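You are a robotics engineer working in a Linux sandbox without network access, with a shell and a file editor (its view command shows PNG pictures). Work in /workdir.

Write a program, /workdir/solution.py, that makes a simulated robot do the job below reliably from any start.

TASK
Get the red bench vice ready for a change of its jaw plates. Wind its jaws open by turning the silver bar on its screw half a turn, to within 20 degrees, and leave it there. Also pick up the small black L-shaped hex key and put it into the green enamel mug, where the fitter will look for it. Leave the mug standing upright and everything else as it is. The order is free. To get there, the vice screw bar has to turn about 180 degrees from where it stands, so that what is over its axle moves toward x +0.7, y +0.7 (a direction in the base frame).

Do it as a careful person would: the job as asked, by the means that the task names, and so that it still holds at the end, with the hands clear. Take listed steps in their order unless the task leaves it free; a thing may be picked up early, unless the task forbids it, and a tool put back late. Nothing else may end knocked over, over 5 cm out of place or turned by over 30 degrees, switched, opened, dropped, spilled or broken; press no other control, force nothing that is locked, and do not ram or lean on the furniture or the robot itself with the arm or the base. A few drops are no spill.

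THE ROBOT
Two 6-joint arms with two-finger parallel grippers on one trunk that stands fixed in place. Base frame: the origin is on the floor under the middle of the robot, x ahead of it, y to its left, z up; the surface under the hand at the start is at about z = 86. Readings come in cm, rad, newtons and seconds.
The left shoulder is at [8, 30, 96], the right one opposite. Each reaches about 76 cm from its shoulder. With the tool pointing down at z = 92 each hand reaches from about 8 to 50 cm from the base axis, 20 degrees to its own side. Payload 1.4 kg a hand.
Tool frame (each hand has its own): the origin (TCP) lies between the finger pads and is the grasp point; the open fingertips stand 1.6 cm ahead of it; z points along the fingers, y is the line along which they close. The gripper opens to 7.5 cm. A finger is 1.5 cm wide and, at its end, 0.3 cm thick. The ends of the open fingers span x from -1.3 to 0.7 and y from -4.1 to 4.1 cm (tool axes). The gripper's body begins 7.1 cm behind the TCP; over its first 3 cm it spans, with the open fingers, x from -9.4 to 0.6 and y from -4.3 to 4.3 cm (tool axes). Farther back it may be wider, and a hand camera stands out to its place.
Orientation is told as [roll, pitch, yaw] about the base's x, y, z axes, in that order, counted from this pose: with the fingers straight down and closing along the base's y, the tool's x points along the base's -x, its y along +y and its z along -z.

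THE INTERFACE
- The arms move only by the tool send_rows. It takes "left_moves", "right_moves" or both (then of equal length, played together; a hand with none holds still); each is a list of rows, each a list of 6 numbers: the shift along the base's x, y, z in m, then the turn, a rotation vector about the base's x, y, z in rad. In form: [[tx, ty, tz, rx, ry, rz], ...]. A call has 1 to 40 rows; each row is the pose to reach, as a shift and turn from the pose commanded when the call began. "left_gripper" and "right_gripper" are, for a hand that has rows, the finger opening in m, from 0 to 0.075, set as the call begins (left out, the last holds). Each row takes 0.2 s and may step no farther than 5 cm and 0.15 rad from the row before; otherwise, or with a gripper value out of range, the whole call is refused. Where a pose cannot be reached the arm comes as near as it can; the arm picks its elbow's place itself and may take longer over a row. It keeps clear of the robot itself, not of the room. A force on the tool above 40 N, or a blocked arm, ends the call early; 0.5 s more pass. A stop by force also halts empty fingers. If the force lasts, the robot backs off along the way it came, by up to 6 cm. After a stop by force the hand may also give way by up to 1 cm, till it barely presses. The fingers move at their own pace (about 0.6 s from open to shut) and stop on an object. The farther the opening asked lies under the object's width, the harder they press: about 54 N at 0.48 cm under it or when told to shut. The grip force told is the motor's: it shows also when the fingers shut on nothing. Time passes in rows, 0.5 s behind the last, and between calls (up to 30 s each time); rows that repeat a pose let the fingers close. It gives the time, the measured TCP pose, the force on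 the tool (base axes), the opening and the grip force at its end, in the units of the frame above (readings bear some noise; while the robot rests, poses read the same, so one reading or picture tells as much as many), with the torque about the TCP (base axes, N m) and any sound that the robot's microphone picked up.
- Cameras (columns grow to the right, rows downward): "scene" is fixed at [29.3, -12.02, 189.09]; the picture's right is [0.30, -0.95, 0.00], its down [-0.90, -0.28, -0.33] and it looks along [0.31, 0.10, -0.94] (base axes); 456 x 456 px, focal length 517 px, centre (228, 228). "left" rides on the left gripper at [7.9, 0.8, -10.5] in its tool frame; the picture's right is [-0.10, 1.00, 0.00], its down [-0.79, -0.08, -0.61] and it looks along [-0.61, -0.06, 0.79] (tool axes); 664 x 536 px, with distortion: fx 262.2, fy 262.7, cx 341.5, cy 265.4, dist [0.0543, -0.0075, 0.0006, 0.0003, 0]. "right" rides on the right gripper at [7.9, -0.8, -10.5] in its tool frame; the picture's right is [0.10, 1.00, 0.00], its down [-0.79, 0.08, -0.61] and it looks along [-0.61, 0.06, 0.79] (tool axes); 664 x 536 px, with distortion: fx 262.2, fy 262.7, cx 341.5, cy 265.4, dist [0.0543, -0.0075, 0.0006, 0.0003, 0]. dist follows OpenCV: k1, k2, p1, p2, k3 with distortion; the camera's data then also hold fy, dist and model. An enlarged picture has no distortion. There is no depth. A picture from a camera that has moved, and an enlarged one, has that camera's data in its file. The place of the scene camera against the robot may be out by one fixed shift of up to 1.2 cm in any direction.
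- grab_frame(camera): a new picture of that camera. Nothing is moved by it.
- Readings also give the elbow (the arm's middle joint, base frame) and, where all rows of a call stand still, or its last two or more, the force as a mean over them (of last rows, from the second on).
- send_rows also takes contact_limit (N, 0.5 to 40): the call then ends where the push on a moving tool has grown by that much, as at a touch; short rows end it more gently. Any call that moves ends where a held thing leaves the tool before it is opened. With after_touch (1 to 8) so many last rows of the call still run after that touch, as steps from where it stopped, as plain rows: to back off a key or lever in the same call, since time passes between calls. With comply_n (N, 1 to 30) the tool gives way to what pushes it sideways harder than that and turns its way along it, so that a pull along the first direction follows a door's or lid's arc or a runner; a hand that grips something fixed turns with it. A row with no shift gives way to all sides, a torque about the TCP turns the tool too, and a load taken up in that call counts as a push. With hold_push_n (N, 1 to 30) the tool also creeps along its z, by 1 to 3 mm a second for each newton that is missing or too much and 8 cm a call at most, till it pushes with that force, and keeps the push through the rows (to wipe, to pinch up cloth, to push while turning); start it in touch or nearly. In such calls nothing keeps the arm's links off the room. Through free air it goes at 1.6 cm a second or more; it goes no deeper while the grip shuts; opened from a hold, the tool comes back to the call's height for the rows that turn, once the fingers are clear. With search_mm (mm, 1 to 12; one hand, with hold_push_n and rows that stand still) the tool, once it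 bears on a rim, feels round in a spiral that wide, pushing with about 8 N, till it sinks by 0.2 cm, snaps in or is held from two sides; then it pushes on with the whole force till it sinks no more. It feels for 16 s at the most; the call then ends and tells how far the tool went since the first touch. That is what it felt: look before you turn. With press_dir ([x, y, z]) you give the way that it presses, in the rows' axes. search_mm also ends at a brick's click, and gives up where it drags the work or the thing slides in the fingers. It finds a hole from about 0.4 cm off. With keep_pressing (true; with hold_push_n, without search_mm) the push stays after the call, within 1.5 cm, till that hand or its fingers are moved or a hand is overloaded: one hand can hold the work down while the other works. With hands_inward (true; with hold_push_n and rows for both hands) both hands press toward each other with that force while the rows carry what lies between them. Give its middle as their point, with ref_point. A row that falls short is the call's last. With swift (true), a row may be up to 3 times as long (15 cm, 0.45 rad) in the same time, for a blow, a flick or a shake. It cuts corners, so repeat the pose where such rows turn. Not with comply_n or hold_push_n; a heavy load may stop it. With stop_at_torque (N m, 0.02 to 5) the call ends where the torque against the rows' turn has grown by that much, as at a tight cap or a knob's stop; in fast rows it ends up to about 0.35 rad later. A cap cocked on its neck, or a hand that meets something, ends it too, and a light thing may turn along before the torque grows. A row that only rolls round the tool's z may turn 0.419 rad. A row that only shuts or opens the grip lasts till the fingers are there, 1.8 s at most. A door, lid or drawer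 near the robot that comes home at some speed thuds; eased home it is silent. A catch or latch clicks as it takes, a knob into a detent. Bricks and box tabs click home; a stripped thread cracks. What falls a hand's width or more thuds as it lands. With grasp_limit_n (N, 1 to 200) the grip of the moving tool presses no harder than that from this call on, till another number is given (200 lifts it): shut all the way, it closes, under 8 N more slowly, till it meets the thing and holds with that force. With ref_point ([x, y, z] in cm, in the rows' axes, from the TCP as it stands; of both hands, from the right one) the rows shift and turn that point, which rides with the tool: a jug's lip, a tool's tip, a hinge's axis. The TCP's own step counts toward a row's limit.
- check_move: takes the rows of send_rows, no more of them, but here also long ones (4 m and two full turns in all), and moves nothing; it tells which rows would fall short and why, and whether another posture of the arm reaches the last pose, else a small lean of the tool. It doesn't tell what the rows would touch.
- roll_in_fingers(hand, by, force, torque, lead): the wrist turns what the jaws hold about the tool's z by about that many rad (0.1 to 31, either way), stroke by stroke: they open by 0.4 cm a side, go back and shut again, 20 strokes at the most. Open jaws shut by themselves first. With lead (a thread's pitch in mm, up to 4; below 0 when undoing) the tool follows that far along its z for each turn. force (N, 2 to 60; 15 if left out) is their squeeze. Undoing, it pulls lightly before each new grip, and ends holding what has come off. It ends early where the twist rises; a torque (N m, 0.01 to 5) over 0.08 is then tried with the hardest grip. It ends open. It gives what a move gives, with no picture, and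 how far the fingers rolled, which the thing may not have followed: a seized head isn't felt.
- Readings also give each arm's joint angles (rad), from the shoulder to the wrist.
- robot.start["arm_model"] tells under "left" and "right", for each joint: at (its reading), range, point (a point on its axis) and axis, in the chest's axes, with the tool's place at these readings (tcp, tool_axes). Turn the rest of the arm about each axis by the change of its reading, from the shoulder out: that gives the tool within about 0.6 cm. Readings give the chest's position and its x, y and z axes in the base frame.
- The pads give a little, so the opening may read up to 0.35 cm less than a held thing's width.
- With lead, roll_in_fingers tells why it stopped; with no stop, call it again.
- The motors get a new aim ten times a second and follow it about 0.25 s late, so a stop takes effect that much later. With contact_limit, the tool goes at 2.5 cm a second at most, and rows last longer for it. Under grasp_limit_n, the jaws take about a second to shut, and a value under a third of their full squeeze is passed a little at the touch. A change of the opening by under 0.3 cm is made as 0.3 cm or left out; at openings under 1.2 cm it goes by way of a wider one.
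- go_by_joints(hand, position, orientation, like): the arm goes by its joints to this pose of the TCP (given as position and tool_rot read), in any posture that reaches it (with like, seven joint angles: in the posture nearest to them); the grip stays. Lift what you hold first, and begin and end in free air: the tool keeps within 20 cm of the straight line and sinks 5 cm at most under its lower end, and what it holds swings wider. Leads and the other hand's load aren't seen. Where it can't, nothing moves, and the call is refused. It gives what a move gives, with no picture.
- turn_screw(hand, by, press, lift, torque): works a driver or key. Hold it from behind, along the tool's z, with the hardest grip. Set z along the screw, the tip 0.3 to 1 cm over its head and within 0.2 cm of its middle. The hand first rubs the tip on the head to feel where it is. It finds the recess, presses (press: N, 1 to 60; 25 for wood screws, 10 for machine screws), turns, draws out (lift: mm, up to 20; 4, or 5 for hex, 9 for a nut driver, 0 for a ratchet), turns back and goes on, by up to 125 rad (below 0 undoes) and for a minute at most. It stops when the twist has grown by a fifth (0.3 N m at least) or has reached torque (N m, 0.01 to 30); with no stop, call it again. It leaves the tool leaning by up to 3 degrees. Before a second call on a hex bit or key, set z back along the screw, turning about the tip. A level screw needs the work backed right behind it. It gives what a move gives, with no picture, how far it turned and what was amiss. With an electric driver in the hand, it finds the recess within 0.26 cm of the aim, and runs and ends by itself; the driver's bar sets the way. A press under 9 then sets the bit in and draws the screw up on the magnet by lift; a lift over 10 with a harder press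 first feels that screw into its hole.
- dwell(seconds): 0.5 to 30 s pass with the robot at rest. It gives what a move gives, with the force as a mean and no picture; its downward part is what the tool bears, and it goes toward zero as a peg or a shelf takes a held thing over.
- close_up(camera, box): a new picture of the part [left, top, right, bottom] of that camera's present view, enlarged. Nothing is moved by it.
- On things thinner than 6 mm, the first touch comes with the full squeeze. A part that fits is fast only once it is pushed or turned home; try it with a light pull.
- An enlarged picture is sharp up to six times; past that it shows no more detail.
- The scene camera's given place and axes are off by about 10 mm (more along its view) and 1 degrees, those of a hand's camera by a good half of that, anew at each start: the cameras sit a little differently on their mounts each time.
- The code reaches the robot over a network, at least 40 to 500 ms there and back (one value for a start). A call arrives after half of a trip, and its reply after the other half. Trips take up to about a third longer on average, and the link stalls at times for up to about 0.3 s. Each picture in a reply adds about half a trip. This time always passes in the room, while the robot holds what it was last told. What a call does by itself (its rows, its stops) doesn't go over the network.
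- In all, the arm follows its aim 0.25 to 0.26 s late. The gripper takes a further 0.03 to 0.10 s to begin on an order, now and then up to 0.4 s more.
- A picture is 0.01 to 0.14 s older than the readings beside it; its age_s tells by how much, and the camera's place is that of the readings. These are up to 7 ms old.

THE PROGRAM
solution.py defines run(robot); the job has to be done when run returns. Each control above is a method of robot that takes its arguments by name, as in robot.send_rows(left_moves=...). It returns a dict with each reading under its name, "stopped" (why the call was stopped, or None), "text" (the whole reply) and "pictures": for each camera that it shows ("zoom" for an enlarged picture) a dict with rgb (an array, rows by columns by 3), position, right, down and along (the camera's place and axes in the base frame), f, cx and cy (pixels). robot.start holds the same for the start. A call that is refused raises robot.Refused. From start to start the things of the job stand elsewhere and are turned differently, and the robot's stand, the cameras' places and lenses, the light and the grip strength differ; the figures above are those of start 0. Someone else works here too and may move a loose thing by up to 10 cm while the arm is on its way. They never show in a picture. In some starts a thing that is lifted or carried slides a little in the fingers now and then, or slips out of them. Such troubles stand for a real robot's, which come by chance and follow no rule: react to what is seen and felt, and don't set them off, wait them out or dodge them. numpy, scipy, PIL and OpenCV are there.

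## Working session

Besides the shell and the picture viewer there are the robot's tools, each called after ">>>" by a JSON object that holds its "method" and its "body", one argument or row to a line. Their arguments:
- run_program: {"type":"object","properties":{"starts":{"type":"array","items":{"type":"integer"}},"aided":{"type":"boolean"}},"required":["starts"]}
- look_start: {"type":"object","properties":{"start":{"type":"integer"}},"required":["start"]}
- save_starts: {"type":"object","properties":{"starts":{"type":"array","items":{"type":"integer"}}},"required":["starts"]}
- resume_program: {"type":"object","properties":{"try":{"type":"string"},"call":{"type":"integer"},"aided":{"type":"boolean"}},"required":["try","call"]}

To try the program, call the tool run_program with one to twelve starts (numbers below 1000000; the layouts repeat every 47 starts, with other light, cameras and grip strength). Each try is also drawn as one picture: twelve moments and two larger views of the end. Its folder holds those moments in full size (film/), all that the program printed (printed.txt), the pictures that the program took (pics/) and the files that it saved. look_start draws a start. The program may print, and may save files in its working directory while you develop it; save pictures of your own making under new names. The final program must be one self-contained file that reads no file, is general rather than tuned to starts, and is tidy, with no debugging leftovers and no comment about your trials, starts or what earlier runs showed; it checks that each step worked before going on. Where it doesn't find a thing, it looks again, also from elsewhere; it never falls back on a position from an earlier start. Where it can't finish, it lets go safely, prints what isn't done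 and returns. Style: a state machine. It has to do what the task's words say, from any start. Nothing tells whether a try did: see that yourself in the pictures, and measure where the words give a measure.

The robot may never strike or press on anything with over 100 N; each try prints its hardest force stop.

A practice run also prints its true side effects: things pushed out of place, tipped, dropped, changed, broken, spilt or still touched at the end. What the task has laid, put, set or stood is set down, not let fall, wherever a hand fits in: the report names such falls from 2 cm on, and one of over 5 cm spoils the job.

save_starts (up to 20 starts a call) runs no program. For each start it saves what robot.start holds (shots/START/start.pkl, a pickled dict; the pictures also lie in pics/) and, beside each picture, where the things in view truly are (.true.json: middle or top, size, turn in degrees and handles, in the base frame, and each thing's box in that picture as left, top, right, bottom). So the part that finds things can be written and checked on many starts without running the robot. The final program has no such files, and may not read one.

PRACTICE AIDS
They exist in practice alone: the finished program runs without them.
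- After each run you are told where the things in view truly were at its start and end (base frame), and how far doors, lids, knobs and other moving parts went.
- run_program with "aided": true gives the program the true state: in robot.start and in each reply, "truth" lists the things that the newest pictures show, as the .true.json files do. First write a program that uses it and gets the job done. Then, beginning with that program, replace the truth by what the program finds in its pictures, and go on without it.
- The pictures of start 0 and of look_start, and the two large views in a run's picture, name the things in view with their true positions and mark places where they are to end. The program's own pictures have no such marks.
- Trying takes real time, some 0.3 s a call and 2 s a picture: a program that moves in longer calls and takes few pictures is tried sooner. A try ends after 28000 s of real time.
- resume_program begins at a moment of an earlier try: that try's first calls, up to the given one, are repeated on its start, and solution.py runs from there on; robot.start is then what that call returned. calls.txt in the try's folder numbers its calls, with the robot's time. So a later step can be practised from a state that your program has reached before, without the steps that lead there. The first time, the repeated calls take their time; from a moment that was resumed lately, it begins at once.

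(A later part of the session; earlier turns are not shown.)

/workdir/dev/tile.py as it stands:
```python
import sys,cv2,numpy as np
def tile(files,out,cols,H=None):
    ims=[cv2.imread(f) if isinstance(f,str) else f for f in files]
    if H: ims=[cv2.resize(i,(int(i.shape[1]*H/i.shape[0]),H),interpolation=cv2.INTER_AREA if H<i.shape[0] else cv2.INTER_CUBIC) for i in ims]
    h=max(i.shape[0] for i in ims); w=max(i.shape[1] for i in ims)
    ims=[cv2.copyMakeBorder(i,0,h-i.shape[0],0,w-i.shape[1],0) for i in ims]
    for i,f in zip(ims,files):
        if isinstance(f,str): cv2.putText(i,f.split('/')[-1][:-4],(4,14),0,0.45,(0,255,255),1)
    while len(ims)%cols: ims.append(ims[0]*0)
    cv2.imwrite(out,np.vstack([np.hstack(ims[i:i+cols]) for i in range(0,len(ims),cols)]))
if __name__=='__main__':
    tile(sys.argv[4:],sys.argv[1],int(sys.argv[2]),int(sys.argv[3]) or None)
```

>>> {"method": "run_program", "body": {
  "starts": [114,115,116,117,118,119,120,121,122,123,124,125]
}}

```text
start 114: the program ran to its end; ended at 168 s after 96 calls; force stops 0; side effects: none; picture: runs/036_start114/film.png
truly, at the start (base frame, cm): vice screw bar middle [50.0, -13.0, 90.6], turned to 0.0 degrees (shut 0.0, open 200.0); hex key middle [64.3, 4.0, 87.0], turned 84.0 degrees; mug top [55.8, 31.4, 86.4], turned 156.0 degrees; hardened punch middle [43.4, 30.0, 88.5], turned 90.0 degrees; enamel mug middle [54.4, 32.0, 90.0], turned 156.0 degrees; vice jaw middle [50.0, -5.5, 93.0], slid to 0.0 (shut 0.0, open 8.0); hardness sample middle [64.4, 4.0, 86.7], turned 90.0 degrees; drills drawer middle [70.0, 11.8, 73.1], slid to 0.0 (shut 0.0, open 41.6)
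truly, at the end (base frame, cm): vice screw bar middle [50.0, -13.3, 90.6], turned to 186.1 degrees (shut 0.0, open 200.0); hex key middle [56.4, 34.4, 90.4], turned 24.0 degrees; mug top [55.8, 31.4, 86.4], turned 156.0 degrees; hardened punch middle [43.4, 30.0, 88.5], turned 90.0 degrees; enamel mug middle [54.4, 32.0, 90.0], turned 156.0 degrees; vice jaw middle [50.0, -5.9, 93.0], slid to 0.31 (shut 0.0, open 8.0)
truly, parts that move: vice screw bar turns from 0 (shut) to 200 (open) degrees: 0 at the start, 0 to 186.1 on the way, 186.1 at the end; vice jaw slides from 0 (shut) to 80 (open) mm: 0 at the start, 0 to 3.1 on the way, 3.1 at the end; drills drawer slides from 0 (shut) to 416 (open) mm: 0 at the start, 0 to 0 on the way, 0 at the end
Done: the key is in the mug and the bar has turned 178 degrees.

start 115: the program ran to its end; ended at 248 s after 121 calls; force stops 0; side effects: none; picture: runs/036_start115/film.png
truly, at the start (base frame, cm): vice screw bar middle [68.6, 9.2, 90.6], turned to 0.0 degrees (shut 0.0, open 200.0); hex key middle [63.1, -14.9, 87.0], turned -51.0 degrees; mug top [81.3, -22.1, 86.4], turned 173.0 degrees; shop rag middle [61.9, -36.4, 86.3], its own corners [[52.0, -38.5, 86.1], [52.5, -38.9, 86.3], [52.6, -38.6, 86.4], [52.6, -38.0, 86.6]], 27% lying open; hardness sample middle [63.1, -15.0, 86.7], turned -45.0 degrees; drills drawer middle [72.0, -22.5, 73.1], slid to 0.0 (shut 0.0, open 41.6); enamel mug middle [79.8, -21.9, 90.0], turned 173.0 degrees; vice jaw middle [73.9, 3.9, 93.0], slid to 0.0 (shut 0.0, open 8.0); clamps drawer middle [26.0, -68.4, 73.1], slid to 0.0 (shut 0.0, open 41.6)
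truly, at the end (base frame, cm): vice screw bar middle [68.4, 9.4, 90.6], turned to 177.0 degrees (shut 0.0, open 200.0); hex key middle [80.6, -23.3, 91.2], turned 64.0 degrees; mug top [81.3, -22.1, 86.4], turned 173.0 degrees; swarf-coated parallel middle [27.2, -52.7, 87.2], turned -139.0 degrees; swarf-coated parallel middle [32.2, -57.6, 87.2], turned -131.0 degrees; shop rag middle [61.9, -36.4, 86.3], its own corners [[52.0, -38.5, 86.1], [52.5, -38.9, 86.3], [52.6, -38.6, 86.4], [52.6, -38.0, 86.6]], 27% lying open; hardness sample middle [63.1, -15.0, 86.7], turned -45.0 degrees
truly, parts that move: vice screw bar turns from 0 (shut) to 200 (open) degrees: 0 at the start, 0 to 177 on the way, 177 at the end; drills drawer slides from 0 (shut) to 416 (open) mm: 0 at the start, 0 to 0 on the way, 0 at the end; vice jaw slides from 0 (shut) to 80 (open) mm: 0 at the start, 0 to 2.9 on the way, 2.9 at the end; clamps drawer slides from 0 (shut) to 416 (open) mm: 0 at the start, 0 to 0 on the way, 0 at the end
Done: the key is in the mug and the bar has turned 175 degrees.

start 116: the program ran to its end; ended at 180 s after 101 calls; force stops 0; side effects: none; picture: runs/036_start116/film.png
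truly, at the start (base frame, cm): vice screw bar middle [61.5, 2.1, 90.6], turned to 0.0 degrees (shut 0.0, open 200.0); hex key middle [56.8, -22.8, 87.0], turned -51.0 degrees; mug top [80.5, -34.5, 86.4], turned 54.0 degrees; hardness sample middle [56.8, -22.8, 86.7], turned -45.0 degrees; shop rag middle [54.8, -43.5, 86.3], its own corners [[44.9, -45.5, 86.1], [45.4, -45.9, 86.3], [45.6, -45.7, 86.4], [45.5, -45.1, 86.6]], 27% lying open; drills drawer middle [64.9, -29.5, 73.1], slid to 0.0 (shut 0.0, open 41.6); swarf-coated parallel middle [25.1, -64.7, 87.2], turned -131.0 degrees; vice jaw middle [66.8, -3.2, 93.0], slid to 0.0 (shut 0.0, open 8.0); enamel mug middle [81.4, -33.3, 90.0], turned 54.0 degrees
truly, at the end (base frame, cm): vice screw bar middle [61.3, 2.3, 90.6], turned to 168.2 degrees (shut 0.0, open 200.0); hex key middle [80.0, -34.9, 90.4], turned -9.0 degrees; mug top [80.4, -34.5, 86.4], turned 54.0 degrees; hardness sample middle [56.8, -22.9, 86.7], turned -45.0 degrees; shop rag middle [54.8, -43.5, 86.3], its own corners [[44.9, -45.5, 86.1], [45.4, -45.9, 86.3], [45.6, -45.7, 86.4], [45.5, -45.1, 86.6]], 27% lying open; swarf-coated parallel middle [25.1, -64.7, 87.2], turned -131.0 degrees
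truly, parts that move: vice screw bar turns from 0 (shut) to 200 (open) degrees: 0 at the start, 0 to 168.2 on the way, 168.2 at the end; drills drawer slides from 0 (shut) to 416 (open) mm: 0 at the start, 0 to 0 on the way, 0 at the end; vice jaw slides from 0 (shut) to 80 (open) mm: 0 at the start, 0 to 2.8 on the way, 2.8 at the end
Done: the key is in the mug and the bar has turned 171 degrees.

start 117: the program ran to its end; ended at 271 s after 158 calls; force stops 0; side effects: none; picture: runs/036_start117/film.png
truly, at the start (base frame, cm): vice screw bar middle [47.0, 15.0, 90.6], turned to 0.0 degrees (shut 0.0, open 200.0); hex key middle [57.1, -5.9, 87.0], turned -6.0 degrees; mug top [74.1, 4.8, 86.4], turned -153.0 degrees; vice jaw middle [54.5, 15.0, 93.0], slid to 0.0 (shut 0.0, open 8.0); hardness sample middle [57.1, -6.0, 86.7], turned 0.0 degrees; swarf-coated parallel middle [61.5, -58.0, 87.2], turned -94.0 degrees; shop rag middle [74.5, -22.0, 86.3], its own corners [[69.0, -30.4, 86.1], [69.6, -30.4, 86.3], [69.6, -30.1, 86.4], [69.1, -29.7, 86.6]], 27% lying open; swarf-coated parallel middle [68.5, -58.0, 87.2], turned -86.0 degrees; enamel mug middle [72.8, 4.1, 90.0], turned -153.0 degrees; drills drawer middle [71.8, -5.0, 73.1], slid to 0.0 (shut 0.0, open 41.6)
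truly, at the end (base frame, cm): vice screw bar middle [46.7, 15.0, 90.6], turned to 174.1 degrees (shut 0.0, open 200.0); hex key middle [73.7, 5.7, 90.1], turned -127.0 degrees; mug top [74.1, 4.7, 86.4], turned -153.0 degrees; vice jaw middle [54.2, 15.0, 93.0], slid to 0.29 (shut 0.0, open 8.0); hardness sample middle [57.1, -6.0, 86.7], turned 0.0 degrees
truly, parts that move: vice screw bar turns from 0 (shut) to 200 (open) degrees: 0 at the start, 0 to 174.1 on the way, 174.1 at the end; vice jaw slides from 0 (shut) to 80 (open) mm: 0 at the start, 0 to 2.9 on the way, 2.9 at the end; drills drawer slides from 0 (shut) to 416 (open) mm: 0 at the start, 0 to 0 on the way, 0 at the end
GRASP_KEY: the key is not where it was seen before
GRASP_KEY: the key is not where it was seen before
Done: the key is in the mug and the bar has turned 180 degrees.

start 118: the program ran to its end; ended at 196 s after 105 calls; force stops 0; side effects: none; picture: runs/036_start118/film.png
truly, at the start (base frame, cm): vice screw bar middle [42.0, 20.0, 90.6], turned to 0.0 degrees (shut 0.0, open 200.0); hex key middle [53.2, -0.9, 87.0], turned -6.0 degrees; mug top [67.2, 13.3, 86.4], turned -102.0 degrees; vice jaw middle [49.5, 20.0, 93.0], slid to 0.0 (shut 0.0, open 8.0); swarf-coated parallel middle [56.5, -53.0, 87.2], turned -94.0 degrees; hardness sample middle [53.2, -1.0, 86.7], turned 0.0 degrees; shop rag middle [69.5, -17.0, 86.3], its own corners [[64.0, -25.4, 86.1], [64.6, -25.4, 86.3], [64.6, -25.1, 86.4], [64.1, -24.7, 86.6]], 27% lying open; swarf-coated parallel middle [63.5, -53.0, 87.2], turned -86.0 degrees; enamel mug middle [66.9, 11.8, 90.0], turned -102.0 degrees; drills drawer middle [66.8, 0.0, 73.1], slid to 0.0 (shut 0.0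, open 41.6)
truly, at the end (base frame, cm): vice screw bar middle [41.7, 20.0, 90.6], turned to 175.8 degrees (shut 0.0, open 200.0); hex key middle [67.0, 12.5, 90.2], turned 19.0 degrees; mug top [67.2, 13.4, 86.4], turned -102.0 degrees; vice jaw middle [49.2, 20.0, 93.0], slid to 0.29 (shut 0.0, open 8.0); swarf-coated parallel middle [56.5, -53.0, 87.2], turned -94.0 degrees; hardness sample middle [53.2, -1.0, 86.7], turned 0.0 degrees
truly, parts that move: vice screw bar turns from 0 (shut) to 200 (open) degrees: 0 at the start, 0 to 175.8 on the way, 175.8 at the end; vice jaw slides from 0 (shut) to 80 (open) mm: 0 at the start, 0 to 2.9 on the way, 2.9 at the end; drills drawer slides from 0 (shut) to 416 (open) mm: 0 at the start, 0 to 0 on the way, 0 at the end
Done: the key is in the mug and the bar has turned 177 degrees.

start 119: the program ran to its end; ended at 183 s after 101 calls; force stops 0; side effects: none; picture: runs/036_start119/film.png
truly, at the start (base frame, cm): vice screw bar middle [40.3, -19.1, 90.6], turned to 0.0 degrees (shut 0.0, open 200.0); hex key middle [42.9, -51.3, 87.0], turned -51.0 degrees; mug top [61.7, -49.1, 86.4], turned 173.0 degrees; hardness sample middle [42.9, -51.3, 86.7], turned -45.0 degrees; vice jaw middle [45.6, -24.4, 93.0], slid to 0.0 (shut 0.0, open 8.0); drills drawer middle [43.7, -50.7, 73.1], slid to 0.0 (shut 0.0, open 41.6); enamel mug middle [60.2, -48.9, 90.0], turned 173.0 degrees; shop rag middle [33.6, -64.7, 86.3], its own corners [[23.7, -66.7, 86.1], [24.2, -67.1, 86.3], [24.4, -66.9, 86.4], [24.3, -66.3, 86.6]], 27% lying open; hardened punch middle [76.1, -54.9, 88.5], turned -45.0 degrees
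truly, at the end (base frame, cm): vice screw bar middle [40.1, -18.9, 90.6], turned to 172.5 degrees (shut 0.0, open 200.0); hex key middle [64.2, -50.2, 90.9], turned 114.0 degrees; mug top [61.7, -49.1, 86.4], turned 173.0 degrees; vice jaw middle [45.4, -24.2, 93.0], slid to 0.29 (shut 0.0, open 8.0); hardness sample middle [42.9, -51.3, 86.7], turned -45.0 degrees; shop rag middle [33.6, -64.7, 86.3], its own corners [[23.7, -66.7, 86.1], [24.2, -67.1, 86.3], [24.4, -66.9, 86.4], [24.3, -66.3, 86.6]], 27% lying open; drills drawer middle [43.7, -50.7, 73.1], slid to 0.0 (shut 0.0, open 41.6); enamel mug middle [60.2, -48.9, 90.0], turned 173.0 degrees
truly, parts that move: vice screw bar turns from 0 (shut) to 200 (open) degrees: 0 at the start, 0 to 172.5 on the way, 172.5 at the end; vice jaw slides from 0 (shut) to 80 (open) mm: 0 at the start, 0 to 2.9 on the way, 2.9 at the end; drills drawer slides from 0 (shut) to 416 (open) mm: 0 at the start, 0 to 0 on the way, 0 at the end
Done: the key is in the mug and the bar has turned 177 degrees.

start 120: the program ran to its end; ended at 208 s after 89 calls; force stops 0; side effects: hex key was dragged, not carried; picture: runs/036_start120/film.png
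truly, at the start (base frame, cm): vice screw bar middle [47.4, -2.1, 90.6], turned to 0.0 degrees (shut 0.0, open 200.0); hex key middle [67.8, 1.5, 87.0], turned 39.0 degrees; mug top [66.0, 26.2, 86.4], turned -92.0 degrees; enamel mug middle [66.0, 24.7, 90.0], turned -92.0 degrees; vice jaw middle [52.6, 3.2, 93.0], slid to 0.0 (shut 0.0, open 8.0); hardened punch middle [71.4, 34.6, 88.5], turned 45.0 degrees; hardness sample middle [67.9, 1.4, 86.7], turned 45.0 degrees
truly, at the end (base frame, cm): vice screw bar middle [47.2, -2.3, 90.6], turned to 174.7 degrees (shut 0.0, open 200.0); hex key middle [76.2, 6.0, 86.2], turned 59.0 degrees; mug top [66.0, 26.2, 86.4], turned -92.0 degrees; vice jaw middle [52.4, 2.9, 93.0], slid to 0.29 (shut 0.0, open 8.0); enamel mug middle [66.0, 24.7, 90.0], turned -92.0 degrees
truly, parts that move: vice screw bar turns from 0 (shut) to 200 (open) degrees: 0 at the start, 0 to 174.7 on the way, 174.7 at the end; vice jaw slides from 0 (shut) to 80 (open) mm: 0 at the start, 0 to 2.9 on the way, 2.9 at the end; drills drawer slides from 0 (shut) to 416 (open) mm: 0 at the start, 0 to 0 on the way, 0 at the end
GRASP_KEY: the key is not where it was seen before
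APPROACH_KEY: the key is out of reach
APPROACH_KEY: the key is out of reach
APPROACH_KEY: the key is out of reach
Not done: the hex key is not in the mug.

start 121: the program ran to its end; ended at 1288 s after 500 calls; force stops 1, the hardest at 41 N; side effects: none; picture: runs/036_start121/film.png
truly, at the start (base frame, cm): vice screw bar middle [42.0, 20.0, 90.6], turned to 0.0 degrees (shut 0.0, open 200.0); hex key middle [54.6, -0.9, 87.0], turned -6.0 degrees; mug top [80.1, 8.5, 86.4], turned 92.0 degrees; vice jaw middle [49.5, 20.0, 93.0], slid to 0.0 (shut 0.0, open 8.0); swarf-coated parallel middle [56.5, -53.0, 87.2], turned -94.0 degrees; shop rag middle [69.5, -17.0, 86.3], its own corners [[64.0, -25.4, 86.1], [64.6, -25.4, 86.3], [64.6, -25.1, 86.4], [64.1, -24.7, 86.6]], 27% lying open; swarf-coated parallel middle [63.5, -53.0, 87.2], turned -86.0 degrees; hardness sample middle [54.6, -1.0, 86.7], turned 0.0 degrees; drills drawer middle [66.8, 0.0, 73.1], slid to 0.0 (shut 0.0, open 41.6)
truly, at the end (base frame, cm): vice screw bar middle [41.7, 20.0, 90.6], turned to 173.7 degrees (shut 0.0, open 200.0); hex key middle [57.7, -28.2, 86.2], turned -178.0 degrees; mug top [80.1, 8.5, 86.4], turned 92.0 degrees; vice jaw middle [49.2, 20.0, 93.0], slid to 0.29 (shut 0.0, open 8.0); hardness sample middle [54.6, -1.0, 86.7], turned 0.0 degrees; hardened punch middle [80.6, 20.0, 88.5], turned 0.0 degrees
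truly, parts that move: vice screw bar turns from 0 (shut) to 200 (open) degrees: 0 at the start, 0 to 173.7 on the way, 173.7 at the end; vice jaw slides from 0 (shut) to 80 (open) mm: 0 at the start, 0 to 2.9 on the way, 2.9 at the end; drills drawer slides from 0 (shut) to 416 (open) mm: 0 at the start, 0 to 0 on the way, 0 at the end
TAKE_KEY: the left arm was stopped: stopped in row 5 (left hand): the force on the tool passed its limit at 41 N (the readings are from after the stop); the commanded pose is now the measured one
TAKE_KEY: the other hand missed the key
TAKE_KEY: the other hand missed the key
TAKE_KEY: the other hand missed the key
OFFER_KEY: the key does not get to the mug from this hold
GRASP_KEY: the right arm was stopped: stopped in row 5 (right hand): the held thing left the tool; the commanded pose is now the measured one
RECOVER: the key is not in the fingers
OFFER_KEY: the key does not get to the mug from this hold
OFFER_KEY: the key does not get to the mug from this hold
OFFER_KEY: the key does not get to the mug from this hold
OFFER_KEY: the key does not get to the mug from this hold
GRASP_KEY: the right arm was stopped: stopped in row 5 (right hand): the held thing left the tool; the commanded pose is now the measured one
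RECOVER: the key is not in the fingers
OFFER_KEY: the key does not get to the mug from this hold
OFFER_KEY: the right arm was stopped: stopped in row 13 (right hand): the held thing left the tool; the commanded pose is now the measured one
RECOVER: the key is not in the fingers
The arms are not parked: no free way for the left arm.
Not done: the hex key is not in the mug.

start 122: the program ran to its end; ended at 208 s after 106 calls; force stops 0; side effects: none; picture: runs/036_start122/film.png
truly, at the start (base frame, cm): vice screw bar middle [42.0, 10.0, 90.6], turned to 0.0 degrees (shut 0.0, open 200.0); hex key middle [50.7, -10.9, 87.0], turned -6.0 degrees; mug top [74.3, -5.9, 86.4], turned 149.0 degrees; hardness sample middle [50.7, -11.0, 86.7], turned 0.0 degrees; vice jaw middle [49.5, 10.0, 93.0], slid to 0.0 (shut 0.0, open 8.0); shop rag middle [69.5, -27.0, 86.3], its own corners [[64.0, -35.4, 86.1], [64.6, -35.4, 86.3], [64.6, -35.1, 86.4], [64.1, -34.7, 86.6]], 27% lying open; drills drawer middle [66.8, -10.0, 73.1], slid to 0.0 (shut 0.0, open 41.6); swarf-coated parallel middle [56.5, -63.0, 87.2], turned -94.0 degrees; swarf-coated parallel middle [63.5, -63.0, 87.2], turned -86.0 degrees; enamel mug middle [73.0, -5.1, 90.0], turned 149.0 degrees; hardened punch middle [76.7, 10.0, 88.5], turned 0.0 degrees
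truly, at the end (base frame, cm): vice screw bar middle [41.7, 10.0, 90.6], turned to 175.0 degrees (shut 0.0, open 200.0); hex key middle [72.2, -5.8, 90.7], turned 46.0 degrees; mug top [74.3, -5.9, 86.4], turned 149.0 degrees; vice jaw middle [49.2, 10.0, 93.0], slid to 0.29 (shut 0.0, open 8.0); hardness sample middle [50.7, -11.0, 86.7], turned 0.0 degrees
truly, parts that move: vice screw bar turns from 0 (shut) to 200 (open) degrees: 0 at the start, 0 to 175 on the way, 175 at the end; vice jaw slides from 0 (shut) to 80 (open) mm: 0 at the start, 0 to 2.9 on the way, 2.9 at the end; drills drawer slides from 0 (shut) to 416 (open) mm: 0 at the start, 0 to 0 on the way, 0 at the end
Done: the key is in the mug and the bar has turned 176 degrees.

start 123: the program ran to its end; ended at 193 s after 104 calls; force stops 0; side effects: none; picture: runs/036_start123/film.png
truly, at the start (base frame, cm): vice screw bar middle [50.0, -13.0, 90.6], turned to 0.0 degrees (shut 0.0, open 200.0); hex key middle [62.7, 4.0, 87.0], turned 84.0 degrees; mug top [47.9, 13.4, 86.4], turned -128.0 degrees; hardened punch middle [41.8, 30.0, 88.5], turned 90.0 degrees; enamel mug middle [47.0, 12.2, 90.0], turned -128.0 degrees; vice jaw middle [50.0, -5.5, 93.0], slid to 0.0 (shut 0.0, open 8.0); hardness sample middle [62.8, 4.0, 86.7], turned 90.0 degrees; drills drawer middle [70.0, 11.8, 73.1], slid to 0.0 (shut 0.0, open 41.6)
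truly, at the end (base frame, cm): vice screw bar middle [50.0, -13.3, 90.6], turned to 187.7 degrees (shut 0.0, open 200.0); hex key middle [48.9, 13.6, 90.3], turned -105.0 degrees; mug top [47.9, 13.4, 86.4], turned -128.0 degrees; hardened punch middle [41.8, 30.0, 88.5], turned 90.0 degrees; enamel mug middle [47.0, 12.2, 90.0], turned -128.0 degrees; vice jaw middle [50.0, -5.9, 93.0], slid to 0.31 (shut 0.0, open 8.0)
truly, parts that move: vice screw bar turns from 0 (shut) to 200 (open) degrees: 0 at the start, 0 to 187.7 on the way, 187.7 at the end; vice jaw slides from 0 (shut) to 80 (open) mm: 0 at the start, 0 to 3.1 on the way, 3.1 at the end; drills drawer slides from 0 (shut) to 416 (open) mm: 0 at the start, 0 to 0 on the way, 0 at the end
Done: the key is in the mug and the bar has turned 187 degrees.

start 124: the program ran to its end; ended at 178 s after 115 calls; force stops 0; side effects: none; picture: runs/036_start124/film.png
truly, at the start (base frame, cm): vice screw bar middle [50.0, -13.0, 90.6], turned to 0.0 degrees (shut 0.0, open 200.0); hex key middle [65.3, 4.0, 87.0], turned 84.0 degrees; mug top [62.7, 27.9, 86.4], turned 162.0 degrees; hardened punch middle [44.4, 30.0, 88.5], turned 90.0 degrees; enamel mug middle [61.3, 28.4, 90.0], turned 162.0 degrees; vice jaw middle [50.0, -5.5, 93.0], slid to 0.0 (shut 0.0, open 8.0); hardness sample middle [65.4, 4.0, 86.7], turned 90.0 degrees; drills drawer middle [70.0, 11.8, 73.1], slid to 0.0 (shut 0.0, open 41.6)
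truly, at the end (base frame, cm): vice screw bar middle [50.0, -13.3, 90.6], turned to 179.6 degrees (shut 0.0, open 200.0); hex key middle [63.0, 28.9, 90.3], turned -40.0 degrees; mug top [62.7, 27.9, 86.4], turned 162.0 degrees; hardened punch middle [44.4, 30.0, 88.5], turned 90.0 degrees; vice jaw middle [50.0, -5.8, 93.0], slid to 0.3 (shut 0.0, open 8.0); enamel mug middle [61.3, 28.4, 90.0], turned 162.0 degrees
truly, parts that move: vice screw bar turns from 0 (shut) to 200 (open) degrees: 0 at the start, 0 to 179.6 on the way, 179.6 at the end; vice jaw slides from 0 (shut) to 80 (open) mm: 0 at the start, 0 to 3 on the way, 3 at the end; drills drawer slides from 0 (shut) to 416 (open) mm: 0 at the start, 0 to 0 on the way, 0 at the end
APPROACH_KEY: the key is not where it was seen before
Done: the key is in the mug and the bar has turned 178 degrees.

start 125: the program ran to its end; ended at 191 s after 105 calls; force stops 0; side effects: none; picture: runs/036_start125/film.png
truly, at the start (base frame, cm): vice screw bar middle [42.0, 10.0, 90.6], turned to 0.0 degrees (shut 0.0, open 200.0); hex key middle [59.0, -3.4, 87.0], turned -6.0 degrees; mug top [74.2, -6.4, 86.4], turned -6.0 degrees; vice jaw middle [49.5, 10.0, 93.0], slid to 0.0 (shut 0.0, open 8.0); shop rag middle [69.5, -27.0, 86.3], its own corners [[64.0, -35.4, 86.1], [64.6, -35.4, 86.3], [64.6, -35.1, 86.4], [64.1, -34.7, 86.6]], 27% lying open; hardness sample middle [59.0, -3.5, 86.7], turned 0.0 degrees; drills drawer middle [66.8, -10.0, 73.1], slid to 0.0 (shut 0.0, open 41.6); swarf-coated parallel middle [56.5, -63.0, 87.2], turned -94.0 degrees; swarf-coated parallel middle [63.5, -63.0, 87.2], turned -86.0 degrees; enamel mug middle [75.7, -6.6, 90.0],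 turned -6.0 degrees
truly, at the end (base frame, cm): vice screw bar middle [41.7, 10.0, 90.6], turned to 171.8 degrees (shut 0.0, open 200.0); hex key middle [75.0, -6.4, 90.4], turned 159.0 degrees; mug top [74.2, -6.4, 86.4], turned -6.0 degrees; vice jaw middle [49.2, 10.0, 93.0], slid to 0.29 (shut 0.0, open 8.0)
truly, parts that move: vice screw bar turns from 0 (shut) to 200 (open) degrees: 0 at the start, 0 to 171.8 on the way, 171.8 at the end; vice jaw slides from 0 (shut) to 80 (open) mm: 0 at the start, 0 to 2.9 on the way, 2.9 at the end; drills drawer slides from 0 (shut) to 416 (open) mm: 0 at the start, 0 to 0 on the way, 0 at the end
Done: the key is in the mug and the bar has turned 171 degrees.
```

```bash
cd /workdir; grep -v "inmug\|findkey" runs/036_start121/log.txt | cut -c1-150 | sed -n '4,135p' | sed 's/  */ /g'
```

```text
SURVEY t29 call 14
APPROACH_KEY t29 call 31
 fit 16 sight q [0.64 0.83] sh [1. 1.] s 0.69 d [-0.52 -1.6 1.7 ] [-3.1 -3.8 -2.1] prior 2.0
 fit 17 adjust_disc q [0.83] sh [1.] s 0.83 d [-0.09 0.32 0. ] [-0.2 -0.5 -0. ] prior 0.4
 grasp left at [-8.6 0. -0. ] leg in tool [-0.71 -0. 0.71] y.z 0.00 open 2.2 bite 0.80 cost 0.5
 arm l shift [ 0. 0. -1.64] twist [3.1 3.8 2.1] scene [-0.35 -1.7 0. ] w 2.23 cpu 46
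APPROACH_KEY t70 call 34
 fit 18 sight q [0.61 0.84] sh [1. 1.] s 0.70 d [-0.06 0. 0.02] [-0.2 -0.5 -0.2] prior 0.4
 fit 19 adjust_disc q [0.84] sh [1.] s 0.84 d [0.08 0.01 0. ] [-0.2 -0.3 0. ] prior 0.4
 grasp left at [-8.6 0. -0. ] leg in tool [-0.71 -0. 0.71] y.z 0.00 open 2.2 bite 0.80 cost 0.5
 arm l shift [ 0. 0. -1.66] twist [3.3 4.3 2.2] scene [-0.41 -1.7 0. ] w 2.23 cpu 76
GRASP_KEY t135 call 38
 fit 20 sight q [0.45 0.83] sh [1. 1.] s 0.61 d [ 0.01 0.01 -0. ] [-0.2 -0.1 -0. ] prior 0.4
 fit 21 sight q [0.44 0.82] sh [0.87 0.93] s 0.56 d [-0.05 0.22 -0.12] [ 0.1 -0.3 0.1] prior 0.4
 fit 22 sight q [0.5 0.83] sh [0.77 0.79] s 0.55 d [0.13 0.08 0.2 ] [-0.5 1. -0. ] prior 0.4
 fit 23 find_held_key q [0.58] sh [0.43] s 0.38 d [0.03 0. 0.02] [6.9 5.7 0.3] prior 0.6
 arm l shift [-0.08 -0.31 -1.74] twist [3.8 3.5 2.2] scene [-0.41 -1.7 0. ] w 0.38 cpu 2
CARRY_KEY t154 call 52
 placing lift 3.4 cost 3.7
 fit 24 sight q [0.76 0.86] sh [0.76 1. ] s 0.71 d [0.84 0.35 0.97] [ 4.2 -3. -0. ] prior 1.0
 fit 25 find_held_key q [0.7] sh [0.38] s 0.43 d [ 0.18 -0. 0.01] [-4.7 0.9 -0.2] prior 0.6
 arm l shift [ 0. 0. -2.64] twist [-0.3 6.6 2. ] scene [ 0.56 -0.97 0. ] w 0.38 cpu 1
INSERT_KEY t164 call 58
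 placing None
 arm l shift [ 0. 0. -2.64] twist [-0.3 6.6 2. ] scene [ 0.56 -0.97 0. ] w 0.38 cpu 0
OFFER_KEY t164 call 58
 fit 26 find_held_key q [0.74] sh [0.36] s 0.45 d [ 0.16 -0. 0.01] [-4.6 1. -0.4] prior 0.6
 grasp right at [-3.2 0. -0. ] leg in tool [-1. 0. -0.] y.z -0.64 open 3.0 bite 1.60 cost 0.5
 arm l shift [ 0. 0. -2.64] twist [-0.3 6.6 2. ] scene [ 0.56 -0.97 0. ] w 0.38 cpu 30
TAKE_KEY t202 call 62
 fit 27 sight q [0.66 0.61] sh [0.81 1. ] s 0.58 d [0.69 1.55 0.8 ] [ 2.9 -1.4 -0.9] prior 1.0
 fit 28 find_held_key q [0.75] sh [0.82] s 0.68 d [ 0.2 0. -0.02] [ 0.1 -0. 0.1] prior 0.6
 fit 29 sight q [0.59 0.7 ] sh [0.71 1. ] s 0.57 d [ 0.21 -0.05 0.13] [ 2. 1.5 -0.2] prior 0.3
 fit 30 sight q [0.69 0.48] sh [0.74 1. ] s 0.51 d [0.81 0.13 0.08] [-0.8 1.4 1. ] prior 0.5
 fit 31 sight q [0.71 0.49] sh [0.56 1. ] s 0.48 d [ 0.65 0.06 -0.17] [-1.3 0.4 1.8] prior 0.4
 fit 32 find_held_key q [0.65] sh [0.41] s 0.38 d [0.26 0.15 0.3 ] [ 0.5 10.7 0.3] prior 0.6
 arm r shift [-2.35 -1.72 -0.77] twist [-2.8 -1.8 -1.9] scene [ 0.56 -0.97 0. ] w 0.27 cpu 4
CARRY_KEY t240 call 81
 placing None
 arm r shift [-2.35 -1.72 -0.77] twist [-2.8 -1.8 -1.9] scene [ 0.56 -0.97 0. ] w 0.27 cpu 0
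OFFER_KEY t240 call 81
 fit 33 find_held_key q [0.76] sh [0.5] s 0.51 d [-0.4 0.04 -0.11] [ 18. -21.7 0.8] prior 0.6
 grasp left at [-8.6 -0. -0. ] leg in tool [0.71 0. 0.71] y.z 0.50 open 3.0 bite 1.60 cost 0.4
 arm r shift [-2.35 -1.72 -0.77] twist [-2.8 -1.8 -1.9] scene [ 0.56 -0.97 0. ] w 0.27 cpu 3
TAKE_KEY t248 call 84
!! TAKE_KEY: the left arm was stopped: stopped in row 5 (left hand): the force on the tool passed its limit at 41 N (the readings are from after the s
 arm r shift [-2.35 -1.72 -0.77] twist [-2.8 -1.8 -1.9] scene [ 0.56 -0.97 0. ] w 0.27 cpu 0
CARRY_KEY t257 call 87
 placing None
 arm r shift [-2.35 -1.72 -0.77] twist [-2.8 -1.8 -1.9] scene [ 0.56 -0.97 0. ] w 0.27 cpu 0
OFFER_KEY t257 call 87
 fit 34 find_held_key q [0.72] sh [0.51] s 0.50 d [-0.36 0.05 -0.11] [ 15.1 -24.5 0.6] prior 0.6
 grasp left at [-8.6 0. -0. ] leg in tool [0.71 0. 0.71] y.z -0.50 open 3.0 bite 1.60 cost 0.4
 arm r shift [-2.35 -1.72 -0.77] twist [-2.8 -1.8 -1.9] scene [ 0.56 -0.97 0. ] w 0.25 cpu 3
CARRY_KEY t269 call 92
 placing None
 arm r shift [-2.35 -1.72 -0.77] twist [-2.8 -1.8 -1.9] scene [ 0.56 -0.97 0. ] w 0.25 cpu 0
OFFER_KEY t269 call 92
 fit 35 find_held_key q [0.68] sh [0.53] s 0.43 d [-0.06 0.11 0.53] [12.4 38.1 -0.5] prior 0.6
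 grasp left at [-8.6 0. -0. ] leg in tool [ 0.71 -0. 0.71] y.z 0.88 open 3.0 bite 1.60 cost 0.4
 arm r shift [-2.35 -1.72 -0.77] twist [-2.8 -1.8 -1.9] scene [ 0.56 -0.97 0. ] w 0.25 cpu 3
CARRY_KEY t275 call 95
 placing None
 arm r shift [-2.35 -1.72 -0.77] twist [-2.8 -1.8 -1.9] scene [ 0.56 -0.97 0. ] w 0.25 cpu 0
OFFER_KEY t275 call 95
 fit 36 find_held_key q [0.74] sh [0.52] s 0.49 d [ 0.24 0.01 -0.14] [ 7.8 -42. -0.7] prior 0.6
 grasp left at [-8.6 0. -0. ] leg in tool [0.71 0. 0.71] y.z -0.43 open 3.0 bite 1.60 cost 0.4
 arm r shift [-2.35 -1.72 -0.77] twist [-2.8 -1.8 -1.9] scene [ 0.56 -0.97 0. ] w 0.25 cpu 3
CARRY_KEY t283 call 98
 placing None
 arm r shift [-2.35 -1.72 -0.77] twist [-2.8 -1.8 -1.9] scene [ 0.56 -0.97 0. ] w 0.25 cpu 0
OFFER_KEY t283 call 98
 fit 37 find_held_key q [0.54] sh [0.5] s 0.38 d [-0.09 0.05 0.03] [-4.2 -3. -0.6] prior 0.6
 grasp left at [-8.6 0. -0. ] leg in tool [ 0.71 -0. 0.71] y.z 0.88 open 3.0 bite 1.60 cost 0.4
 arm r shift [-2.35 -1.72 -0.77] twist [-2.8 -1.8 -1.9] scene [ 0.56 -0.97 0. ] w 0.25 cpu 3
TAKE_KEY t290 call 101
 fit 38 sight q [0.9] sh [1.] s 0.88 d [0.83 1.22 0.12] [-0.6 0. 3.5] prior 1.0
 fit 39 find_held_key q [0.49] sh [0.48] s 0.32 d [ 0.51 -0. -0.52] [ -6.7 -33.4 0.3] prior 1.2
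 fit 40 find_held_key q [0.66] sh [0.8] s 0.41 d [-3.75 -0. 2.57] [ -0.5 -31.7 0.1] prior 1.2
 fit 41 find_held_key q [0.35] sh [0.6] s 0.25 d [-0.1 -0. -0.92] [ -1.5 -31.5 0.1] prior 1.2
 fit 42 find_held_key q [0.41] sh [0.48] s 0.25 d [ 0.1 0. -0.76] [-17.6 -34.2 0.2] prior 1.2
 fit 43 find_held_key q [0.44] sh [1.] s 0.30 d [ 2.79 -0.01 -2.43] [-10.3 -28.3 0.3] prior 1.2
 fit 44 find_held_key q [0.43] sh [0.38] s 0.25 d [ 0.68 -0. -0.39] [ 0.3 -32.8 0.1] prior 1.2
 arm r shift [-2.35 -1.72 -0.77] twist [-2.8 -1.8 -1.9] scene [ 0.56 -0.97 0. ] w 0.25 cpu 4
CARRY_KEY t297 call 104
 placing None
 arm r shift [-2.35 -1.72 -0.77] twist [-2.8 -1.8 -1.9] scene [ 0.56 -0.97 0. ] w 0.25 cpu 0
OFFER_KEY t297 call 104
 fit 45 find_held_key q [0.22] sh [1.] s 0.21 d [-0.18 -0.02 0. ] [ 14.3 -24.3 -0.7] prior 0.6
 grasp left at [-8.6 0. -0. ] leg in tool [0.71 0. 0.71] y.z 0.04 open 3.0 bite 1.60 cost 0.5
 arm r shift [-2.35 -1.72 -0.77] twist [-2.8 -1.8 -1.9] scene [ 0.56 -0.97 0. ] w 0.25 cpu 5
TAKE_KEY t317 call 108
 fit 46 sight q [0.6 0.56] sh [1. 1.] s 0.54 d [-2.4 -0.91 0.54] [ 0.9 0.9 -1.8] prior 1.0
 fit 47 find_held_key q [0.61] sh [0.44] s 0.40 d [ 0.07 0. -0.05] [ 3.9 -19. 0.8] prior 0.6
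 fit 48 sight q [0.61 0.52] sh [1. 1.] s 0.56 d [-0.12 -0.02 0.03] [-0.1 0.2 0.1] prior 0.3
 fit 49 sight q [0.54 0.51] sh [1. 1.] s 0.50 d [-0.23 -0.22 0.45] [ 1.6 0.7 -0.5] prior 0.4
 fit 50 sight q [0.49 0.6 ] sh [1. 1.] s 0.54 d [-0.13 -0.06 -0.17] [-0.5 -0.7 0.3] prior 0.4
!! TAKE_KEY: the other hand missed the key
 arm r shift [-2.35 -1.72 -0.77] twist [-2.8 -1.8 -1.9] scene [ 0.56 -0.97 0. ] w 0.25 cpu 3
CARRY_KEY t345 call 123
 placing None
 arm r shift [-2.35 -1.72 -0.77] twist [-2.8 -1.8 -1.9] scene [ 0.56 -0.97 0. ] w 0.25 cpu 0
OFFER_KEY t345 call 123
 fit 51 find_held_key q [0.21] sh [1.] s 0.16 d [-0.8 0.01 -0.01] [ 24. -35.1 -1.8] prior 0.6
 grasp left at [-8.6 0. -0. ] leg in tool [ 0.71 -0. 0.71] y.z 0.30 open 3.0 bite 1.60 cost 0.5
 arm r shift [-2.35 -1.72 -0.77] twist [-2.8 -1.8 -1.9] scene [ 0.56 -0.97 0. ] w 0.25 cpu 6
TAKE_KEY t359 call 127
 fit 52 sight q [0.51] sh [1.] s 0.49 d [0.7 0.92 0.25] [ 1.7 -1.8 1.1] prior 1.0
 fit 53 find_held_key q [0.5] sh [0.98] s 0.45 d [-1.18 -0.03 -1.29] [ 5.8 30.3 -0.4] prior 1.2
 fit 54 find_held_key q [0.4] sh [1.] s 0.35 d [-2.12 -0. -0.86] [11.1 33.7 1.2] prior 1.2
 fit 55 find_held_key q [0.48] sh [1.] s 0.42 d [-2.36 0. -0.71] [26.4 39.4 1.2] prior 1.2
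 fit 56 find_held_key q [0.51] sh [0.67] s 0.36 d [-1.25 -0.02 -1.35] [18.5 35.6 0.6] prior 1.2
 fit 57 find_held_key q [0.63] sh [0.83] s 0.51 d [-0.96 -0.04 -1.45] [27.9 38. -0.6] prior 1.2
 fit 58 find_held_key q [0.44] sh [0.8] s 0.31 d [-2.52 0.04 1.31] [ 6. 42.8 -0.8] prior 1.2
 fit 59 sight q [0.43 0.01] sh [1. 1.] s 0.21 d [0.16 0.01 0.18] [ 0.2 -1. 0.2] prior 0.3
 fit 60 sight q [0.35 0.48] sh [1. 1.] s 0.39 d [-0.73 -0.39 -0.15] [-1. -0.8 -1.1] prior 0.4
 fit 61 sight q [0.4 0.49] sh [1. 1.] s 0.45 d [ 0.03 0.01 -0.09] [ 0.3 -0.8 0.2] prior 0.4
!! TAKE_KEY: the other hand missed the key
 arm r shift [-2.35 -1.72 -0.77] twist [-2.8 -1.8 -1.9] scene [ 0.56 -0.97 0. ] w 0.25 cpu 5
CARRY_KEY t389 call 142
 placing None
 arm r shift [-2.35 -1.72 -0.77] twist [-2.8 -1.8 -1.9] scene [ 0.56 -0.97 0. ] w 0.25 cpu 0
OFFER_KEY t389 call 142
 fit 62 find_held_key q [0.26] sh [0.85] s 0.22 d [ 0.27 -0.05 -0.07] [-10.4 21.7 -0.7] prior 0.6
 grasp left at [-8.6 0. -0. ] leg in tool [ 0.71 -0. 0.71] y.z 0.30 open 3.0 bite 1.60 cost 0.5
 arm r shift [-2.35 -1.72 -0.77] twist [-2.8 -1.8 -1.9] scene [ 0.56 -0.97 0. ] w 0.25 cpu 6
TAKE_KEY t401 call 146
 fit 63 sight q [0.68] sh [1.] s 0.67 d [0.57 0.87 0.02] [-1.5 -0.2 4. ] prior 0.9
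 fit 64 find_held_key q [0.41] sh [0.82] s 0.36 d [0.04 0.01 0.23] [ 5.8 36.8 -0. ] prior 1.2
 fit 65 find_held_key q [0.28] sh [0.86] s 0.21 d [ 0.04 -0.02 -1.08] [-44.7 1.6 0.1] prior 1.2
 fit 66 find_held_key q [0.25] sh [1.] s 0.18 d [-2.24 0.04 1.43] [ 19.4 -36. -0.5] prior 1.2
 fit 67 find_held_key q [0.26] sh [0.45] s 0.12 d [0.9 0.02 1.64] [-7.3 19.4 -0.4] prior 1.2
```

```bash
cd /workdir/runs/036_start121; python3 ../../dev/tile.py /tmp/t.png 4 330 o027.jpg o029.jpg o030.jpg o031.jpg o032.jpg o033.jpg o037.jpg o038.jpg; awk '$1>=62 && $1<=90' moves.txt | cut -c1-125 | sed 's/  */ /g'
```

```text
63 t208 r rows 17 last [28.82 10.74 -5.05] pos [ 54.1 -19.08 95.31] F [0.7 0.4 4.1] w 3.02 
68 t216 r rows 7 last [3.24 2.62 0.39] pos [ 56.95 -16.74 95.4 ] F [-2.2 -0.5 2.2] w 3.02 
71 t220 r rows 6 last [ 2.45 1.24 -0.46] pos [ 59.5 -15.65 95.17] F [-4.3 -1.3 1.7] w 3.02 
74 t225 r rows 6 last [ 2.03 0.76 -0.37] pos [ 61.59 -14.91 94.82] F [-2.6 0.3 -0.7] w 3.02 
75 t227 r rows 4 last [0. 0. 0.] pos [ 61.59 -14.89 94.69] F [-1.1 -0.5 1.1] w 0.29 
76 t229 l rows 4 last [0. 0. 0.] pos [ 56. -11.49 96.51] F [ 2.2 -2.1 0.8] w 2.18 
77 t231 l rows 7 last [-2.09 2.69 2.19] pos [53.75 -9.12 98.2 ] F [ 4.8 -4.9 0.4] w 2.18 
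78 t233 r rows 6 last [-5.43 -3.29 1.87] pos [ 56.3 -17.88 95.33] F [ 4.5 0.7 -2.2] w 0.27 
79 t238 l rows 21 last [-28.84 38.92 1.22] pos [ 25.23 29.87 100.33] F [-0.6 -0.8 -0.3] w 2.18 
82 t247 r rows 11 last [ 4.63 10.03 3.44] pos [60.95 -8.15 99.86] F [-13.4 0.7 -0.8] w 0.27 
85 t254 l rows 17 last [ 23.36 -22.11 15.63] pos [ 48.31 8.12 115.8 ] F [-2.4 0.4 -1.2] w 2.99 
86 t256 l rows 5 last [ 3.76 -10.06 -9.46] pos [ 51.9 0.87 109.66] F [ 2.5 -1. 1. ] w 2.99 stopped in row 5 (left hand
87 t257 l rows 4 last [0. 0. 0.] pos [ 51.88 0.85 109.66] F [ 2. -1. 0.9] w 2.99 
88 t264 l rows 18 last [-25.08 28.25 -9.46] pos [ 26.86 29.07 100.01] F [-1. -0.7 1. ] w 2.99 
89 t266 l rows 1 last [-1.84 0.68 -0.21] pos [24.94 29.73 99.65] F [-3. -0.7 -0.8] w 2.99 
90 t268 r rows 5 last [ -3.92 -11.79 -1.7 ] pos [ 57.13 -19.78 97.38] F [11.2 -1.9 -0.3] w 0.25 
```

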